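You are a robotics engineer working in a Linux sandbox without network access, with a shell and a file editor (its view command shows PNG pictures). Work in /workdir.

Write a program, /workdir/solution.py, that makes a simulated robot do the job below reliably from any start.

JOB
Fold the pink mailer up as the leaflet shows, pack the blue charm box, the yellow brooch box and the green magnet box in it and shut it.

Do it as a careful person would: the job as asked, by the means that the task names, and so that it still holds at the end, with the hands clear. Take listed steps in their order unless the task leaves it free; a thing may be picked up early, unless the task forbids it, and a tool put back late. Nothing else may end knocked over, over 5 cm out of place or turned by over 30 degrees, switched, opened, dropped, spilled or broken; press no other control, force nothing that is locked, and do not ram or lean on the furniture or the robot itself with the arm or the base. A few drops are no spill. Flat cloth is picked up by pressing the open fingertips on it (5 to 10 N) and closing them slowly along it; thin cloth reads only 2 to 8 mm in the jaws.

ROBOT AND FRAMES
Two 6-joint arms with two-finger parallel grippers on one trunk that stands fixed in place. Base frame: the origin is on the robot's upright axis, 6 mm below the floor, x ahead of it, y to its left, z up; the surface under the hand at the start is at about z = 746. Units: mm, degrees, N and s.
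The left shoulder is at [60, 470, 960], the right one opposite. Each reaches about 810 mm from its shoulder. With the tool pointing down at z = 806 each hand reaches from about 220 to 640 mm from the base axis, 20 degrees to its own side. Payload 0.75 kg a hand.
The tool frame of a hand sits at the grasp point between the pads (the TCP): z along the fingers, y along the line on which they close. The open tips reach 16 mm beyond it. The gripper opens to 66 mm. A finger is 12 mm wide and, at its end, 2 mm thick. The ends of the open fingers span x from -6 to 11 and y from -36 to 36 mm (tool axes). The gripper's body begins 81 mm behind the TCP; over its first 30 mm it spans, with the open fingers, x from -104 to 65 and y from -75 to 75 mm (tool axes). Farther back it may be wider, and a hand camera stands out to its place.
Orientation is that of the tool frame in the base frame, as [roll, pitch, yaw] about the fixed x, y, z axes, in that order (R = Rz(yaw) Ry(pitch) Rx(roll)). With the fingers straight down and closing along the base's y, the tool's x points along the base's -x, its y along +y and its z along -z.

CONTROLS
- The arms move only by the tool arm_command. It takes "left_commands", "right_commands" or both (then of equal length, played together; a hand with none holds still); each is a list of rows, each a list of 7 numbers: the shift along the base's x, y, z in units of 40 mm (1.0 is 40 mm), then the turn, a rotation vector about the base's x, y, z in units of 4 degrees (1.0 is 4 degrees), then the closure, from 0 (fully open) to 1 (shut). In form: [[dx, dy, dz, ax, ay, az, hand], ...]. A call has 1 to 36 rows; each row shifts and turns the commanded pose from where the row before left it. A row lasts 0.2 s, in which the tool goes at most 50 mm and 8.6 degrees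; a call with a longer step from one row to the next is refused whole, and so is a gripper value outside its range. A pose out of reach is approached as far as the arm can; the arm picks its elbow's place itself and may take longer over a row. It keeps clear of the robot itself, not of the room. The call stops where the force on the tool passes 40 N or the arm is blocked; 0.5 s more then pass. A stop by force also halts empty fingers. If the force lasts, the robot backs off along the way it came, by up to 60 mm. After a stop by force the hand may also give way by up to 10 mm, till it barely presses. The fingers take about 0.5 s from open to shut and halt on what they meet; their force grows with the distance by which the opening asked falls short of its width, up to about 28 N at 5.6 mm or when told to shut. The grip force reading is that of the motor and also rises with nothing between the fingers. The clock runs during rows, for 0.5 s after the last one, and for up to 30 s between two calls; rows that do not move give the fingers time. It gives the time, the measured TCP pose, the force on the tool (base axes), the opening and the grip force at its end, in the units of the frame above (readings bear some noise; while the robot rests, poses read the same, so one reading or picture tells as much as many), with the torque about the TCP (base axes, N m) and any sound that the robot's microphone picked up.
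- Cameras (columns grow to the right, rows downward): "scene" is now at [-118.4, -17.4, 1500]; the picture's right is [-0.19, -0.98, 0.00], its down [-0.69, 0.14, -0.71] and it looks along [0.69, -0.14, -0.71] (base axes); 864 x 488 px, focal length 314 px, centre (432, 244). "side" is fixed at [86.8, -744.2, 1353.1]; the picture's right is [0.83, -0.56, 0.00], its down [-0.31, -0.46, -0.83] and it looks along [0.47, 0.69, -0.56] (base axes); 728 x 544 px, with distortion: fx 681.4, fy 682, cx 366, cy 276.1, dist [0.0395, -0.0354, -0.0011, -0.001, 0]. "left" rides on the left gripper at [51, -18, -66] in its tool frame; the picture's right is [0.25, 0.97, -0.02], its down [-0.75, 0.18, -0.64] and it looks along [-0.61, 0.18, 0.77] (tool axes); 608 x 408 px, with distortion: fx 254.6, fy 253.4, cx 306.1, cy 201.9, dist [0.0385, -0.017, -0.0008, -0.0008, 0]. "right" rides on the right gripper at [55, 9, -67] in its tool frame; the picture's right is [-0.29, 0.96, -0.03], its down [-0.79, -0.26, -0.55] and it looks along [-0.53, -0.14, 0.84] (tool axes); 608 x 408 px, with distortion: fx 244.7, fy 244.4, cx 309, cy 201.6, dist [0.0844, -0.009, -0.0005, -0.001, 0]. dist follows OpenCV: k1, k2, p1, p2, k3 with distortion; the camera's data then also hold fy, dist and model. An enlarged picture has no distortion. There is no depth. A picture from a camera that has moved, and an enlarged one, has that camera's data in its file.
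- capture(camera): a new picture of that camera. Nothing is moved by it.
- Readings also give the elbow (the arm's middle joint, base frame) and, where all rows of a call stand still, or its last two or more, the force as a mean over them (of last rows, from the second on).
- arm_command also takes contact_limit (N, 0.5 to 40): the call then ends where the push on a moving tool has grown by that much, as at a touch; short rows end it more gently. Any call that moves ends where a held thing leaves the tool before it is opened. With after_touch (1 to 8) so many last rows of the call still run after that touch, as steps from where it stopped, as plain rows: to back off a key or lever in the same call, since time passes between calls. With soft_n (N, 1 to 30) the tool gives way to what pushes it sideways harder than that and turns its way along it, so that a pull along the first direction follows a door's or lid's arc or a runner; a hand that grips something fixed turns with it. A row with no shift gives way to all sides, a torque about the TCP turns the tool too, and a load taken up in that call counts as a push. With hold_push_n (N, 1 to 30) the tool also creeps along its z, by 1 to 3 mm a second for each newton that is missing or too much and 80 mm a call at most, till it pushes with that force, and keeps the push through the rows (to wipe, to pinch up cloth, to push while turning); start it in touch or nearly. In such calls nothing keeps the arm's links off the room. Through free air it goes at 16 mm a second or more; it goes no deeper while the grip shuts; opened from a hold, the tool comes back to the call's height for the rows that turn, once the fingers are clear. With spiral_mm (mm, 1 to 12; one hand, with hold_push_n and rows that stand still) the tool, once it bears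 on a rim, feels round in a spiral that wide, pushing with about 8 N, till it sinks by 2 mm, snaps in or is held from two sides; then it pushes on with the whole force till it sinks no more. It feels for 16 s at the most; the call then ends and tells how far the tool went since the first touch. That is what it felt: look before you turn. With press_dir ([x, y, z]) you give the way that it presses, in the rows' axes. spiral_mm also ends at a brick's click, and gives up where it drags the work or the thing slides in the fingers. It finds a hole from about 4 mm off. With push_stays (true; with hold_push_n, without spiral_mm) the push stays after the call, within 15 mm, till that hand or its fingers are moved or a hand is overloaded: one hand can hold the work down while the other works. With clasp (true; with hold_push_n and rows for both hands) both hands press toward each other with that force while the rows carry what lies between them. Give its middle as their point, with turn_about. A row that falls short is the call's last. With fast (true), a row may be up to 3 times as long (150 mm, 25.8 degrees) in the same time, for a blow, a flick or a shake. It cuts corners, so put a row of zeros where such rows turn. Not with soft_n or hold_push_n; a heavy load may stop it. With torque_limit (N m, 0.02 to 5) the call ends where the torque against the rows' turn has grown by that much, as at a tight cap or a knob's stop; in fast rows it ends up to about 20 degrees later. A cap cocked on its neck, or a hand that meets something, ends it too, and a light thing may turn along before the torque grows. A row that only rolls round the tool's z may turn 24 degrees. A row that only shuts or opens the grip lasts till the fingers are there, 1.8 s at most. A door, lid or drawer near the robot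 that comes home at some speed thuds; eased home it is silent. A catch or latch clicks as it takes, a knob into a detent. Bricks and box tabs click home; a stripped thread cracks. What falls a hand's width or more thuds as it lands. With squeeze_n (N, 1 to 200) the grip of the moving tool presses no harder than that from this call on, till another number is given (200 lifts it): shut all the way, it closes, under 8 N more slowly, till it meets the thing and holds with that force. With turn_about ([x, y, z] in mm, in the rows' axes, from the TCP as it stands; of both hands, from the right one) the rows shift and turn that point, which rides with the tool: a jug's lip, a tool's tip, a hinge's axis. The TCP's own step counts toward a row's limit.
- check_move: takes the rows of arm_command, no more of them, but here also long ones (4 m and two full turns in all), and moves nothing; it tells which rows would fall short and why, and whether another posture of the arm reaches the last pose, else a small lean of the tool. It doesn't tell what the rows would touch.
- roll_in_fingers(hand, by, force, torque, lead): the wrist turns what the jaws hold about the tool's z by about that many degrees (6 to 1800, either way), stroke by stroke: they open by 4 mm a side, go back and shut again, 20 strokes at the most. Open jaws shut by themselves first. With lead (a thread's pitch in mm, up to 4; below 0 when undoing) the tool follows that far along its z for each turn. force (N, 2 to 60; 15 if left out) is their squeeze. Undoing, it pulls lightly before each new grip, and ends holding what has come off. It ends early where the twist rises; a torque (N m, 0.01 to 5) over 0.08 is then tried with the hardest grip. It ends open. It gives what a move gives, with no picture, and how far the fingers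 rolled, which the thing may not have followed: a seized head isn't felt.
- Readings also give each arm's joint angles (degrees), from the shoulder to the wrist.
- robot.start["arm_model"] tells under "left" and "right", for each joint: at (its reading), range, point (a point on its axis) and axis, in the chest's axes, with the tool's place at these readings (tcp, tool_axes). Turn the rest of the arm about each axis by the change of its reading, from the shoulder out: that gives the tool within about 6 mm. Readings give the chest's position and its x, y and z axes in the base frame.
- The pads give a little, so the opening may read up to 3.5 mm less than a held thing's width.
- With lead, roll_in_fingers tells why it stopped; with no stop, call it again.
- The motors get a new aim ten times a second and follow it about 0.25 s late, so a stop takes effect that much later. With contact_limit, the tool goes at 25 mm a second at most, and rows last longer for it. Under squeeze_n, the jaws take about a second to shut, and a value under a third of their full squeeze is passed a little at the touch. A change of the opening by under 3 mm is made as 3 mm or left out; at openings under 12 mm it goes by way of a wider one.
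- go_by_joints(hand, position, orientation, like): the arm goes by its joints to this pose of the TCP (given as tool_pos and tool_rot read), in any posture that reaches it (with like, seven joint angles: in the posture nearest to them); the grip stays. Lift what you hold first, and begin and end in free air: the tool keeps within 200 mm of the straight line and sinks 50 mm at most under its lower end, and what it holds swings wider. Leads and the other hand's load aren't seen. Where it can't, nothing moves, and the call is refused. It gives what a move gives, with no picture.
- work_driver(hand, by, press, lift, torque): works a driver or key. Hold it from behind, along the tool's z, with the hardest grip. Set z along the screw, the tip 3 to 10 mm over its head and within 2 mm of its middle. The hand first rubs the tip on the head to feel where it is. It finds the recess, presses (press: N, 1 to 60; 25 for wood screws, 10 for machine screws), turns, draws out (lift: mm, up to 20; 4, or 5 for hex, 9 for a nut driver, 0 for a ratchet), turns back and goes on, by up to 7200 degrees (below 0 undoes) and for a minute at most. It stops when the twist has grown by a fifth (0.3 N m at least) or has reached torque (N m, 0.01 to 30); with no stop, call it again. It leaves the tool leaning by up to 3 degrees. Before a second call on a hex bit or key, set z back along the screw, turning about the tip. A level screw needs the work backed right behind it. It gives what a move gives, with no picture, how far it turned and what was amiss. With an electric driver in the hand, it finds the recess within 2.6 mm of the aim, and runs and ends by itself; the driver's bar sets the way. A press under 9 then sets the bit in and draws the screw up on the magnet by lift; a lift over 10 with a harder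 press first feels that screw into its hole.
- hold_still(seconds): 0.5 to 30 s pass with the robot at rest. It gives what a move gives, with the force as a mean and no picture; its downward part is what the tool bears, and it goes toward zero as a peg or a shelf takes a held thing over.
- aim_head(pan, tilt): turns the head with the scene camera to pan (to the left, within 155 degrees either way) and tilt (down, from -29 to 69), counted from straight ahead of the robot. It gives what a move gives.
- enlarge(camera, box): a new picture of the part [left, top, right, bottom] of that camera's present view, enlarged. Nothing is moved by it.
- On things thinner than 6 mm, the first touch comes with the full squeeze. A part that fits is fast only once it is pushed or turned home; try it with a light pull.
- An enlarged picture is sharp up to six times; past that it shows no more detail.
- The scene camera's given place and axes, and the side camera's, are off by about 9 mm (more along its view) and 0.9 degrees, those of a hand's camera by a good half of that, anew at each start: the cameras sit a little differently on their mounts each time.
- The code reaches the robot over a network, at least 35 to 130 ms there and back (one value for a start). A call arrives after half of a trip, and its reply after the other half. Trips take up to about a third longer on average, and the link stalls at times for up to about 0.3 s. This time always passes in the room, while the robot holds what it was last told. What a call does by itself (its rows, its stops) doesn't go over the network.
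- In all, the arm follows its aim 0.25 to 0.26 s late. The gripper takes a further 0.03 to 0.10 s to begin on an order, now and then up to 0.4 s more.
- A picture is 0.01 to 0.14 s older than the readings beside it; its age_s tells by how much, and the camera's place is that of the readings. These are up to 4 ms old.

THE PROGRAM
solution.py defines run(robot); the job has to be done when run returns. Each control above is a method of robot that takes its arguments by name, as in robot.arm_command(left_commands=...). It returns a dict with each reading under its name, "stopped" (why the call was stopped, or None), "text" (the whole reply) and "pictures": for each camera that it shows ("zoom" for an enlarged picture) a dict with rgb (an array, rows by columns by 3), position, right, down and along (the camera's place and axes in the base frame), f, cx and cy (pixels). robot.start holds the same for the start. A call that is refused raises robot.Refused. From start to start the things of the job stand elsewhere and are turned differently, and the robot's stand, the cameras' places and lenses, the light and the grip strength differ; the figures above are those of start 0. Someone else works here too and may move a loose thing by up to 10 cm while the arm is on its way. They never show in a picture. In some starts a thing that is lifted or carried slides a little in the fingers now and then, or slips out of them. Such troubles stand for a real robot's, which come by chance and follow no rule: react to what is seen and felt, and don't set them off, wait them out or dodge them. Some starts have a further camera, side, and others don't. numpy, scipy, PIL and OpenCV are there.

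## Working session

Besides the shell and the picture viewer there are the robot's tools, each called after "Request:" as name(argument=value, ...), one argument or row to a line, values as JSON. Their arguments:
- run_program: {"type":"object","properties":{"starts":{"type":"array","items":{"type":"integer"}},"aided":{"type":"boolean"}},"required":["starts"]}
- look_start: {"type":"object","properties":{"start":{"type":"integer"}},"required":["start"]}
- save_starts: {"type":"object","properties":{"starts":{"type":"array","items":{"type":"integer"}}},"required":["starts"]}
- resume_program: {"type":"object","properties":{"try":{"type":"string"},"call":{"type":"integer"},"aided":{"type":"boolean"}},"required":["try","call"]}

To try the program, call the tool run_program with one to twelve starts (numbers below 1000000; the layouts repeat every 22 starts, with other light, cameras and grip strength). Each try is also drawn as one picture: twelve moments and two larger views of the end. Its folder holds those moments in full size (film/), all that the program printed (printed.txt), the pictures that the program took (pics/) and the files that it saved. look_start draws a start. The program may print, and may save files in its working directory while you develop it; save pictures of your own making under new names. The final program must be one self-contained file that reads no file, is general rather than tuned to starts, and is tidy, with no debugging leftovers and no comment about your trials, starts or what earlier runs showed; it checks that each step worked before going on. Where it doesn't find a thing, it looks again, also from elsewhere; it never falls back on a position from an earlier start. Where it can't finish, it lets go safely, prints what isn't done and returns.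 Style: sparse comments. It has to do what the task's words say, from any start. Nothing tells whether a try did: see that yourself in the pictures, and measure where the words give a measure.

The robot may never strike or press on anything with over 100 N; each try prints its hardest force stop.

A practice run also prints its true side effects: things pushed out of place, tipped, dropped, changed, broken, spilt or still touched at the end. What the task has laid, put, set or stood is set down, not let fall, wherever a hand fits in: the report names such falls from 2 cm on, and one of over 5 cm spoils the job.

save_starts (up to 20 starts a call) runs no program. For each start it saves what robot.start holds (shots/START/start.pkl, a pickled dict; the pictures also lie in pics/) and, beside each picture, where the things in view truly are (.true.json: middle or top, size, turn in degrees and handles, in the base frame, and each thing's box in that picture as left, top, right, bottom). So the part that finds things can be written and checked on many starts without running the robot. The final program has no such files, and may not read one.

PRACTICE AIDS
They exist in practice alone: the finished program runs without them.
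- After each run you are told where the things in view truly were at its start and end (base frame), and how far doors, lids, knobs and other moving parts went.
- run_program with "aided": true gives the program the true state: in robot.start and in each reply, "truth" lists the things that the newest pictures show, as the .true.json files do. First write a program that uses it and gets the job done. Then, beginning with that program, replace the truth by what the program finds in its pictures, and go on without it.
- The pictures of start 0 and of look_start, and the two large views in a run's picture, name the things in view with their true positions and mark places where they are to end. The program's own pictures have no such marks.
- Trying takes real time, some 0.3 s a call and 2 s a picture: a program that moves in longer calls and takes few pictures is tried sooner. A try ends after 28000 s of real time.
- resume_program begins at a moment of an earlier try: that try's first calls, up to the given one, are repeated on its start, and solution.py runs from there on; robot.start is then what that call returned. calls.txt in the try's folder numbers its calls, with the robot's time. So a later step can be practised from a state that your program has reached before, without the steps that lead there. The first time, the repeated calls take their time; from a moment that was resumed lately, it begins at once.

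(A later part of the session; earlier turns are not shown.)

```bash
cd /workdir && wc -l src/*.py exp/*.py && cat exp/e.py exp/h.py exp/w.py src/dbg.py b.sh l.sh s.sh r.sh
```

```text
  309 src/a_arm.py
  308 src/b_vis.py
   92 src/c_box.py
  171 src/d_plan.py
   71 src/dbg.py
  272 src/f_fold.py
   28 src/kin0.py
   16 src/vis0.py
   35 exp/cal.py
   10 exp/e.py
   13 exp/e1.py
   14 exp/e2.py
   57 exp/e3.py
   21 exp/e4.py
   24 exp/e5.py
   27 exp/e6.py
   15 exp/e7.py
   37 exp/e8.py
   35 exp/h.py
   25 exp/t2.py
    6 exp/w.py
 1586 total
def run(robot):
    global CHUNK, VERB; VERB = 1
    j = begin(robot, '050_start0/c345'); a=j.right
    CHUNK=70
    j.let_go(); j.observe('go'); j.slide(430,-190,wrap(174-j.mailer.heading)); j.observe('slid'); j.hold(-1); j.observe('held')
    j.fold_wing(1); j.observe('w')
    j.fold_wing(-1); j.observe('w')
    j.fold_flap(); j.observe('f')
    CHUNK=4
    j.shut(); j.observe('shut')
Top = globals().get('Job', Folder)
class Aided(Top):
    def true_state(s):
        T = s.robot.T; m = T['pink mailer']
        yaw = s.mailer.heading + wrap(m['yaw'] + 90 - s.mailer.heading, 180); Q = rz(yaw)
        def pitch(n, sign):
            a = vec(*T[n]['axis']) @ Q * (1 if 'left' in n else -1); return wrap(bearing(sign * a[2], a[0]) - 90) + 90
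        for wall, part, sign in (('front wall', 'front ear', -1), ('back wall', 'back ear', 1), ('lid', 'lid wing', 1)):
            for n in ('left ' + part, 'right ' + part):
                if 'axis' in T.get(n, {}) and T[n]['n'] > T.get(wall, {'n': -9})['n']:
                    T[wall] = dict(n=T[n]['n'], now=pitch(n, sign) - (T['back wall']['now'] if wall == 'lid' else 0))
        return Mailer((vec(*m['centre'][:2], 0) - s.M0, Q), {n: T[n]['now'] for n in SH if n in T})
    def peek(s, tag, pic=True):
        if pic: snap(s.robot, s.side, s.mailer.place[0] + 70 * Z, 200, tag.replace(' ', '_'))
        log(f'{s.robot.t:.0f}s', tag, show(s.true_state()), 't', s.robot.T['pink mailer']['tilt'], 'w', s.right.width, np.int_(s.right.reply['right_force']))
    def observe(s, tag='', *a, **k):
        c = s.mailer.place[0]; v = s.head.zoom(np.r_[s.mailer.corners(), c + 150 * np.array([X, -X, Y, -Y, Z * 1.6 + X * .6])])
        s.peek(tag); s.mailer = s.true_state()
        pickle.dump(dict(rgb=np.uint8(v.rgb), frame=v.frame, focal=v.focal, centre=v.centre, place=s.mailer.place, angles=s.mailer.angles,
                         balls=[arm_balls(a, a.joints, a.width)[:2] for a in (s.left, s.right)]), open(f'v{s.robot.n:03d}.pkl', 'wb'))
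        n = s.robot.n + getattr(Rec, 'base', 0)
        with open(f'c{n}.pkl', 'wb') as f: _P(f).dump((n, s))
        log('      call', n)
        return s.mailer
    def save(s, name): save(s.robot, name, s)
def begin(robot, path='009_start0/cal'):
    robot = Rec(robot); o = restore(robot, path)
    if isinstance(o, tuple):
        j = Aided.__new__(Aided); j.robot = robot; j.left, j.right, j.head, M, j.side = o; j.clutter = np.zeros((0, 3)); j.M0 = vec(407, -212, 0) - M[0]; j.mailer = Mailer(M)
        return j
    for n, a in o.mailer.angles.items(): robot.T.setdefault(n, dict(now=a, n=-9))
    return o

View.__getstate__ = lambda s: {k: v for k, v in s.__dict__.items() if k != 'rgb'}
Arm.__getstate__ = lambda s: s.__dict__ | {'reply': {k: v for k, v in s.reply.items() if k != 'pictures'}}

_run = run
def run(robot):
    import traceback
    try: _run(robot)
    except Exception: log(''.join(l for l in traceback.format_exc().splitlines(True) if not set(l.strip()) <= set('~^'))[-900:])
import pickle, os, time
from PIL import Image
np.set_printoptions(precision=1, suppress=True, linewidth=200)
_T0 = time.time()
def log(*a):
    with open('log.txt', 'a') as f: print(*[round(float(v), 2) if isinstance(v, (float, np.floating)) else v for v in a], file=f)
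class Rec:
    def __init__(s, robot): s._r = robot; s.start = robot.start; s.Refused = robot.Refused; s.n = 0; s.T = {}; s.t = 0; s.note(robot.start)
    def note(s, r):
        s.t = r.get('time', s.t)
        for t in r.get('truth') or []: s.T[t['name'].replace('pink mailer ', '')] = dict(t, n=s.n)
    def __getattr__(s, k):
        def f(**kw):
            s.n += 1; r = getattr(s._r, k)(**kw); s.note(r)
            if k == 'arm_command':
                x = [l for l in r['text'].split('\n') if not l.startswith(('time', 'left_', 'left joints allow', 'right_', 'right joints allow', 'chest', 'head'))]
                if x: log('   !', s.n, x)
            return r
        return f
SH = {'front wall': 'F', 'back wall': 'B', 'lid': 'lid', 'tuck flap': 'tuck'}
for _s in ('left', 'right'):
    for _a, _b in (('front ear', 'fe'), ('back ear', 'be'), ('outer wall', 'o'), ('wall top', 't'), ('inner wall', 'i'), ('lid wing', 'w')): SH[_s + ' ' + _a] = _s[0].upper() + _b
def truth(robot):
    T = robot.T
    if 'pink mailer' not in T: return ''
    m = T['pink mailer']
    return f"M{[int(v) for v in m['centre']]} y{m['yaw']+90:.0f} t{m['tilt']} " + ' '.join(f"{b}={T[a]['now']:.0f}{'' if T[a]['n']==robot.n else '?'}" for a, b in SH.items() if a in T and abs(T[a]['now']) > .5)
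class _P(pickle.Pickler):
    def persistent_id(s, o):
        if isinstance(o, Rec): return 'robot'
        if isinstance(o, type) and o.__module__ == Rec.__module__: return o.__name__
def save(robot, name, obj):
    n = robot.n + getattr(Rec, 'base', 0)
    with open(f'{name}.pkl', 'wb') as f: _P(f).dump((n, obj))
    log('CHECKPOINT', name, os.path.basename(os.getcwd()), 'call', n, 't', robot.t, 'real', round(time.time() - _T0))
def restore(robot, path):
    u = pickle.Unpickler(open(f'/workdir/runs/{path}.pkl', 'rb')); u.persistent_load = lambda k: robot if k == 'robot' else globals()[k]
    Rec.base, obj = u.load(); return obj
def snap(robot, side, p, r, tag):
    px = side.project(np.array(p)); k = r * side.focal[0] / np.linalg.norm(p - side.frame[0]); k = np.clip(k, 60, 360); s = vec(k, k * .747) * 2; c = np.clip(px - s / 2, 0, side.size - s)
    im = robot.enlarge(camera='side', box=[float(v) for v in (*c, *c + s)])['pictures']['zoom']['rgb']
    Image.fromarray(im).save(f's{robot.n:03d}_{tag}.jpg')


Arm.push = np.zeros(3)
def shot(robot, head, p, tag, r=60):
    v = head.zoom([p + r * X, p - r * X, p + r * Y, p - r * Y]); c = v.project(p).astype(int); k = int(r * v.focal[0] / np.linalg.norm(p - v.frame[0]))
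    Image.fromarray(np.uint8(v.rgb)).crop((c[0] - k * 1.25, c[1] - k, c[0] + k * 1.25, c[1] + k)).save(f's{robot.n:03d}_{tag}.jpg')


VERB = 1
def log_plan(b, arm, keys, picks, costs):
    def why(k, i):
        w = way_of(k, i); q = arm.inverse(w.p, w.R); sh = b.crowding(arm, q, k.gap, b.surroundings(arm, k.mailer)); n = sh.argmax()
        j = np.minimum(q - JOINT_LOW, JOINT_HIGH - q).argmin()
        if joint_margin(q) <= 0 or awkwardness(q) > sh.max() ** 2: return f"q{j + 1}={q[j]:.0f}"
        c = arm_balls(arm, q, k.gap)[0][n]
        return (['fing'] * 48 + ['rail'] * 7 + ['motor', 'mount', 'mount', 'cam', 'wrist', 'wrist'] + ['fore'] * 3)[n] + '(%.0f,%.0f,%.0f)' % tuple(c)
    worst = int(np.argmax(costs)); n = len(keys); sel = sorted(set(np.linspace(0, n - 1, min(n, 7)).astype(int)) | {worst})
    if VERB or max(costs) > 150: log('   plan', arm.name[0], ' '.join(f"{np.degrees(np.arccos(-keys[t].R[picks[t]][2, 2])):.0f}@{bearing(-keys[t].R[picks[t]][1, 2], -keys[t].R[picks[t]][0, 2]):.0f}" + (f":{costs[t]:.0f}" if costs[t] > 25 else '') + (f"[{t}/{n} {why(keys[t], picks[t])}]" if t == worst and costs[t] > 40 else '') for t in sel))
def log_travel(b, arm, steps, gap, tree):
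    w = b.crowding(arm, steps, gap, tree, 14).max()
    if w > 9: log('   travel short', w)
def show(m):
    return f"({m.place[0][0]:.0f},{m.place[0][1]:.0f}{',z%.0f' % m.place[0][2] if m.place[0][2] > 1 else ''}) y{m.heading:.0f} " + ' '.join(f"{b}={m[a]:.0f}" for a, b in SH.items() if abs(m[a]) > 1.5)
CHUNK = 8
Arm.squeeze = 200
Arm.clicks = 0
Bench.limit = TOO_DEAR
_show=show
def show(m): return re.sub(r' ([LR](fe|be|o)|F|B)=(8[89]|9[012])\b| [LR]t=80 [LR]i=(99|100)','',_show(m))
#!/bin/bash
cd /workdir; cat src/[a-z]_*.py src/dbg.py "$@" exp/w.py > solution.py; python3 -m py_compile solution.py
#!/bin/bash
cd /workdir/runs; n=$(ls | cut -d_ -f1 | sort -n | tail -1); for d in ${n}_*; do echo "== $d"; cat $d/log.txt; done
#!/bin/bash
# contact sheet of the snaps of the last run: s.sh cols width from to [run]
cd /workdir/dev; python3 -c "
from util import *
d='/workdir/runs/$5' if '$5' else last()
f=sorted(glob.glob(d+'/s*.jpg'))[${3:-0}:${4:-99}]
sheet([(255*(np.array(Image.open(i))/255.)**.8).astype('u1') for i in f],'/workdir/pics/s.png',${1:-4},${2:-360},[os.path.basename(i)[1:-4] for i in f])"
#!/bin/bash
cd /workdir; python3 ${1:-dev/t.py} "${@:2}" 2>&1 | grep -v '^  File\|~~\|\^^'
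```

```bash
cd /workdir && cat src/a_arm.py src/c_box.py
```

```text
"""Folds a roll-end mailer, packs three small boxes in it and shuts it.

Lengths are in mm and angles in degrees. The world frame is the base frame with z = 0 on the table.
"""
import re
from collections import namedtuple

import cv2
import numpy as np
from scipy.optimize import least_squares
from scipy.sparse.csgraph import dijkstra
from scipy.spatial import cKDTree
from scipy.spatial.distance import cdist
from scipy.spatial.transform import Rotation

TABLE = np.array([0.0, 0.0, 742.0])  # first guess only; the cameras measure the true height
X, Y, Z = np.eye(3)


class Trouble(Exception):
    """A step did not work."""


class OutOfReach(Trouble):
    """A path leaves the arm's range."""


def vec(*values):
    return np.array(values, float)


def unit(v):
    return v / (np.linalg.norm(v, axis=-1, keepdims=True) + 1e-12)


def cs(angle):
    return np.cos(np.radians(angle)), np.sin(np.radians(angle))


def bearing(y, x):
    return np.degrees(np.arctan2(y, x))


def wrap(angle, period=360):
    return (angle + period / 2) % period - period / 2


def about(axis, angle):
    """The rotation about a unit axis, for one angle or an array of them."""
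    c, s = cs(np.asarray(angle, float)[..., None, None])
    K = np.array([[0, -axis[2], axis[1]], [axis[2], 0, -axis[0]], [-axis[1], axis[0], 0]])
    return np.eye(3) + s * K + (1 - c) * (K @ K)


def ry(angle):
    return about(Y, angle)


def rz(angle):
    return about(Z, angle)


def turn(rotvec):
    return cv2.Rodrigues(np.radians(np.asarray(rotvec, float)))[0]


def rotvec(R):
    return Rotation.from_matrix(R).as_rotvec(degrees=True)


def apply(frame, points):
    return np.asarray(points, float) @ frame[1].T + frame[0]


def compose(a, b):
    return apply(a, b[0]), a[1] @ b[1]


def invert(frame):
    return -frame[0] @ frame[1], frame[1].T


# ---------------------------------------------------------------- arms

UPPER_ARM, CRANK, FOREARM, HAND = 305.94, 11.31, 300.0, 199.7
TIP = vec(2.85, 0, 16)  # midway between the fingers' ends, from the TCP
OPEN = 66.0
DOWN = ry(180)
STIFFNESS = vec(130, 190, 260, 45, 55, 30)  # N m / rad
JOINT_LOW = vec(-170, -100, 35, -171, -102, -171)
JOINT_HIGH = vec(170, 67, 160, 171, 123, 171)
Way = namedtuple("Way", "p R gap push", defaults=(None, np.zeros(3)))


def chain(q, side):
    """The TCP's pose, and each joint's axis and place."""
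    q = np.moveaxis(q, -1, 0)
    waist = rz(side * q[0])
    shoulder = vec(60, -470 * side, 960) + 0 * waist[..., 0]
    elbow = shoulder + (waist @ ry(q[1] + CRANK))[..., 2] * UPPER_ARM
    fore = waist @ ry(q[1] + q[2]) @ rz(side * q[3])
    wrist = elbow + fore[..., 2] * FOREARM
    R = fore @ ry(q[4]) @ rz(side * q[5])
    axes = [side * waist[..., 2], waist[..., 1], waist[..., 1], side * fore[..., 2], fore[..., 1], side * R[..., 2]]
    places = [shoulder, shoulder, elbow, wrist, wrist, wrist]
    return wrist + R[..., 2] * HAND, R, np.stack(axes, -2), np.stack(places, -2)


def solve_joints(p, R, side, near=None):
    x, y, z = np.moveaxis(p - R[..., 2] * HAND - vec(60, -470 * side, 960), -1, 0)
    d = np.sqrt(x * x + y * y + z * z)
    heading, slope = bearing(y, x), bearing(np.hypot(x, y), z)
    a, b = (np.degrees(np.arccos(np.clip((m * m + d * d - n * n) / (2 * m * d), -1, 1)))
            for m, n in ((UPPER_ARM, FOREARM), (FOREARM, UPPER_ARM)))
    W = np.moveaxis(ry(-slope - b) @ rz(-heading) @ R, (-2, -1), (0, 1))
    q = np.stack([side * heading, slope - a - CRANK, a + b + CRANK, side * bearing(W[1, 2], W[0, 2]),
                  bearing(np.hypot(W[0, 2], W[1, 2]), W[2, 2]), side * bearing(W[2, 1], -W[2, 0])], -1)
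    if near is None:
        return q
    options = [near + wrap(o - near) for o in (q, q * [1, 1, 1, 1, -1, 1] + [0, 0, 0, 180, 0, 180])]
    return min(options, key=lambda o: np.abs(o - near).sum())


def joint_margin(q):
    return np.minimum(q - JOINT_LOW, JOINT_HIGH - q).min(-1)


class Servo:
    """Learns how far the soft joints trail their command, and leads them by that much."""

    def __init__(self, side):
        self.side = side
        # the command's offset (6), the joints' dead bands (6), their sag (5), the band's growth with load
        self.state = np.r_[np.zeros(6), 0.16, 0.65, 0.45, 0.12, 0.2, 0.2, -0.2, -0.12, 0, 0, 0, 0.06]
        self.cov = np.diag(np.r_[4, 4, 6, 1, 1, 1, 0.07, 0.25, 0.15, 0.1, 0.1, 0.1,
                                 0.08, 0.08, 0.5, 0.5, 1, 0.02] ** 2)

    def terms(self, q, sense):
        """Maps the state to the lead of the TCP's position and orientation."""
        p, R, axes, places = chain(q, self.side)
        J = np.r_[np.radians(np.cross(axes, p - places)).T, axes.T]
        load = np.zeros(6)
        for mass, centre, n in ((0.8, 0.35 * places[1] + 0.65 * places[2], 2), (0.7, places[2:4].mean(0), 3),
                                (0.75, places[3] + R @ [-20, 0, 100], 6)):
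            load[:n] -= 0.00981 * mass * np.cross(axes, centre - places)[:n, 2]
        offset = np.eye(6)
        offset[3:, 3:] = R
        return np.c_[offset, J * sense, (J * load)[:, 1:], J[:, 1] * sense[1] * abs(load[1])]

    def command(self, q, sense):
        p, R = chain(q, self.side)[:2]
        lead = self.terms(q, sense) @ self.state
        return p + lead[:3], turn(lead[3:]) @ R

    def give(self, q, push):
        """How far the joints yield when the fingers' ends push with this force."""
        p, R, axes, places = chain(q, self.side)
        return np.degrees(np.cross(axes, p + R @ TIP - places) @ push / 1000 / STIFFNESS)

    def drift(self, mm):
        self.cov[:6, :6] += np.diag([mm ** 2] * 3 + [(mm / 7) ** 2] * 3)

    def learn(self, q, sense, reached):
        p, R = chain(q, self.side)[:2]
        H = self.terms(q, sense)
        self.drift(max(0, np.linalg.norm(p - reached[0]) - 5))
        gain = self.cov @ H.T @ np.linalg.inv(H @ self.cov @ H.T + np.diag([0.7, 0.7, 1.0] + [0.06] * 3))
        self.state += gain @ np.r_[p - reached[0], rotvec(R @ reached[1].T)]
        self.cov -= gain @ H @ self.cov


class Arm:
    """One arm. Its poses are those of the point between the fingers' ends, in the world frame."""

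    def __init__(self, robot, name):
        self.robot, self.name = robot, name
        self.side = 1 if name == "right" else -1
        self.base = (-TABLE, np.eye(3))
        self.zeros = np.zeros(6)
        self.mount = None
        self.servo = Servo(self.side)
        self.note(robot.start)
        self.goal, self.sense = self.joints.copy(), np.zeros(6)
        self.sent = self.servo.command(self.goal, self.sense)
        self.gap, self.squeeze, self.push, self.clicks = OPEN, 200, np.zeros(3), 0

    def note(self, reply):
        self.reply = reply
        self.reading = (vec(*reply[self.name + "_tool_pos"]),
                        Rotation.from_euler("xyz", reply[self.name + "_tool_rot"], degrees=True).as_matrix())
        self.joints = solve_joints(*self.reading, self.side, np.delete(reply[self.name + "_joint angles"], 2))
        self.width = reply[self.name + "_grip_width"]

    def forward(self, q):
        p, R = chain(q + self.zeros, self.side)[:2]
        return compose(self.base, (p + R @ TIP, R))

    def inverse(self, p, R, near=None):
        p, R = compose(invert(self.base), (p - R @ TIP, R))
        return solve_joints(p, R, self.side, near) - self.zeros

    @property
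    def pose(self):
        return self.forward(self.joints)

    @property
    def aim(self):
        return self.forward(self.goal)

    @property
    def shoulder(self):
        return apply(self.base, vec(60, -470 * self.side, 960))

    def trace(self, path, q):
        """Joint angles, opening and push in small steps along a list of Way."""
        extra = np.r_[self.gap, self.push]
        steps = [np.r_[q, extra]]
        p0, R0 = self.forward(q)
        for p, R, gap, push in path:
            swing, new = rotvec(R @ R0.T), np.r_[extra[0] if gap is None else gap, push]
            n = int(max(np.linalg.norm(p - p0) / 8, np.linalg.norm(swing) / 3)) + 1
            for t in np.arange(1, n + 1) / n:
                q = self.inverse(p0 + (p - p0) * t, turn(swing * t) @ R0, q)
                steps.append(np.r_[q, extra + (new - extra) * t])
            p0, R0, extra = p, R, new
        return np.array(steps)

    def move(self, path, speed=60, free=False):
        """Follows a path; free says that it ends in the air."""
        steps = self.trace(path, self.goal)
        if joint_margin(steps[1:, :6]).min() < -1.5:
            raise OutOfReach(f"the {self.name} arm cannot follow its path")
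        self.play(steps, speed, free)

    def play(self, steps, speed, free):
        points, R = map(np.array, zip(*map(self.forward, steps[:, :6])))
        change = np.abs(np.diff(steps, axis=0))
        spans = np.max([np.linalg.norm(np.diff(points, axis=0), axis=1) / speed,
                        np.linalg.norm(rotvec(R[1:] @ np.swapaxes(R[:-1], 1, 2)), axis=1) / 39,
                        change[:, :6].max(axis=1) / min(34.0, 10 + speed / 3),
                        change[:, 6] / 60, change[:, 7:].max(axis=1) / 15], axis=0) + 1e-6
        clock = np.r_[0, np.cumsum(spans)]
        n = int(clock[-1] / 0.2) + 3
        pace = np.minimum(1, np.minimum(np.arange(1, n + 1) / 2, (np.arange(n, 0, -1) - 0.6) / 3))
        commands, last = [], self.goal + self.servo.give(self.goal, self.push)
        for t in np.cumsum(pace) / pace.sum() * clock[-1]:
            step = vec(*(np.interp(t, clock, column) for column in steps.T))
            self.goal, self.push = step[:6], step[7:]
            gap = 0 if step[6] < 4 else OPEN if step[6] > OPEN - 3.2 else step[6]
            if abs(gap - self.gap) > 3.1:
                self.gap = gap
            q = self.goal + self.servo.give(self.goal, self.push)
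            self.sense, last = np.clip(self.sense + (q - last) / 0.06, -1, 1), q
            commands.append((*self.servo.command(q, self.sense), self.gap))
        self.send(commands + commands[-1:])
        self.goal = solve_joints(*chain(self.goal, self.side)[:2], self.side, self.joints)
        if free:
            self.servo.learn(self.goal, self.sense, self.reading)

    def row_to(self, p, R, gap):
        shift, swing = p - self.sent[0], rotvec(R @ self.sent[1].T)
        share = 1 / max(1, np.linalg.norm(shift) / 48, np.linalg.norm(swing) / 8.4)
        self.sent = (self.sent[0] + shift * share, turn(swing * share) @ self.sent[1])
        return np.r_[shift * share / 40, swing * share / 4, np.clip(1 - gap / OPEN, 0, 1)].tolist()

    def send(self, commands):
        while commands:
            count = -(-len(commands) // (len(commands) // 36 + 1))
            rows = [self.row_to(*command) for command in commands[:count]]
            self.note(self.robot.arm_command(**{self.name + "_commands": rows}, squeeze_n=self.squeeze))
            self.clicks += self.reply["text"].count("click")
            self.servo.drift(20 if "out of reach" in self.reply["text"] else 0.5)
            if why := self.reply["stopped"]:
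                count = int((re.findall(r"row (\d+)", why) or [count])[0])
                self.sent = self.servo.command(self.joints, np.zeros(6))
                self.servo.drift(8)
                if "left the tool" not in why or commands[count - 1][2] == 0:
                    self.goal, self.gap = self.joints.copy(), commands[count - 1][2]
                    self.sense, self.push = np.zeros(6), np.zeros(3)
                    raise Trouble(f"the {self.name} arm was {why}")
            commands = commands[count:]

    def grip(self, gap):
        self.gap = gap
        self.send([(*self.sent, gap)] * 2)

    def shift(self, by, speed=60, free=True):
        p, R = self.aim
        return self.move([Way(p + by, R)], speed, free)

    def swing(self, p, R, gap=None, q=None):
        """Goes through free air by the joints, raised where that way would sag."""
        q = self.inverse(p, R) if q is None else q
        if joint_margin(q) < -1.5:
            raise OutOfReach(f"the {self.name} arm cannot reach its aim")
        start = self.aim[0]
        steps = np.linspace(np.r_[self.goal, self.gap, self.push], np.r_[q, self.gap if gap is None else gap, 0, 0, 0], 30)
        for step, on_line in zip(steps[1:], np.linspace(start, p, 30)[1:]):
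            for _ in range(4):
                tcp, _, axes, places = chain(step[:6], self.side)
                J = np.radians(np.cross(axes[:3], tcp - places[:3])).T
                step[:3] += np.linalg.solve(J.T @ J + 0.3 * np.eye(3), J.T @ (on_line - self.forward(step[:6])[0]))
                step[:3] = np.clip(step[:3], JOINT_LOW[:3] - 1.5, JOINT_HIGH[:3] + 1.5)
        self.play(steps, 180, True)

    def park(self):
        self.swing(vec(330, -500 * self.side, 300), DOWN, OPEN)


# ---------------------------------------------------------------- the mailer

SIDES = {1: "left", -1: "right"}
ENDS = {1: "back", -1: "front"}


class Panel:
    """One panel of the blank. Its crease runs through origin, across the direction out."""

    def __init__(self, parent, origin, out, outline):
        self.parent, self.origin, self.out = parent, vec(*origin, 0), out
        self.axis = np.cross(out, Z)
        hull = cv2.convexHull(np.float32(outline))[:, 0].astype(float)
        self.outline = np.c_[hull, np.zeros(len(hull))]
        self.length = ((self.outline - self.origin) @ out).max()
        grid = np.mgrid[tuple(slice(a + 2, b, 5) for a, b in zip(hull.min(0), hull.max(0)))].reshape(2, -1).T
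        inner = [(u, v, 0) for u, v in grid if cv2.pointPolygonTest(np.float32(hull), (u, v), False) > 0]
        rim = [np.linspace(a, b, int(np.linalg.norm(b - a) / 4) + 2)
               for a, b in zip(self.outline, np.roll(self.outline, 1, axis=0))]
        self.cloud = np.concatenate([inner] + rim)


def make_panels():
    """The flat blank: x runs from the middle of its bottom towards the lid, y to the left."""
    def across(*half):
        return [(u, s * v) for u, v in half for s in SIDES]

    panels = {"bottom": Panel(None, (0, 0), X, across((-56.5, 93.3), (56.5, 93.3))),
              "front wall": Panel("bottom", (-56.5, 0), -X, across((-56.5, 90.5), (-119.5, 90.5))),
              "back wall": Panel("bottom", (56.5, 0), X, across((56.5, 90.5), (119.5, 90.5))),
              "lid": Panel("back wall", (119.5, 0), X, across((119.5, 83), (229.3, 83))),
              "tuck flap": Panel("lid", (229.3, 0), X, across((229.3, 77.5), (269, 77.5), (281, 72.5), (286, 60)))}
    ear = [(60, 89.8), (117.4, 89.8), (115.5, 118), (101.6, 142.6), (64, 142.6)]
    wing = [(123.5, 82), (128, 101.8), (140.6, 116.4), (155.2, 127.8), (168.8, 136.2), (203.8, 136.2), (222.6, 82)]
    for s, side in SIDES.items():
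        for name, parent, outline in (
                ("front ear", "front wall", [(-u, v) for u, v in ear]),
                ("back ear", "back wall", ear),
                ("outer wall", "bottom", [(-58, 93.3), (58, 93.3), (58, 156.3), (-58, 156.3)]),
                ("wall top", side + " outer wall", [(-58, 156.3), (58, 156.3), (54, 163.2), (-54, 163.2)]),
                ("inner wall", side + " wall top", [(-53.9, 163.2), (53.9, 163.2), (50.9, 224.3), (-50.9, 224.3)]),
                ("lid wing", "lid", wing)):
            panels[f"{side} {name}"] = Panel(parent, (0, s * outline[0][1]), s * Y, [(u, s * v) for u, v in outline])
    return panels


PANELS = make_panels()


class Mailer:
    """The mailer's place on the table and the angles of its creases."""

    def __init__(self, place, angles=None):
        self.place = place
        self.angles = {name: 0.0 for name in list(PANELS)[1:]} | (angles or {})
        self.frames = {"bottom": compose(place, (Z * BOARD / 2, np.eye(3)))}

    def __getitem__(self, name):
        return self.angles[name]

    def bent(self, angles):
        return Mailer(self.place, self.angles | angles)

    def moved(self, place):
        return Mailer(place, self.angles)

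    def frame(self, name):
        """Takes points of a panel from the flat blank to the world."""
        if name not in self.frames:
            panel = PANELS[name]
            R = about(panel.axis, self[name])
            self.frames[name] = compose(self.frame(panel.parent), (panel.origin - R @ panel.origin, R))
        return self.frames[name]

    def at(self, name, *point):
        return apply(self.frame(name), point)

    def normal(self, name):
        """The way that a panel's inner face looks."""
        return self.frame(name)[1][:, 2]

    def cloud(self, names=PANELS):
        return np.concatenate([apply(self.frame(name), PANELS[name].cloud) for name in names])

    def corners(self):
        return np.concatenate([apply(self.frame(name), panel.outline) for name, panel in PANELS.items()])

    @property
    def heading(self):
        return bearing(self.place[1][1, 0], self.place[1][0, 0])
```

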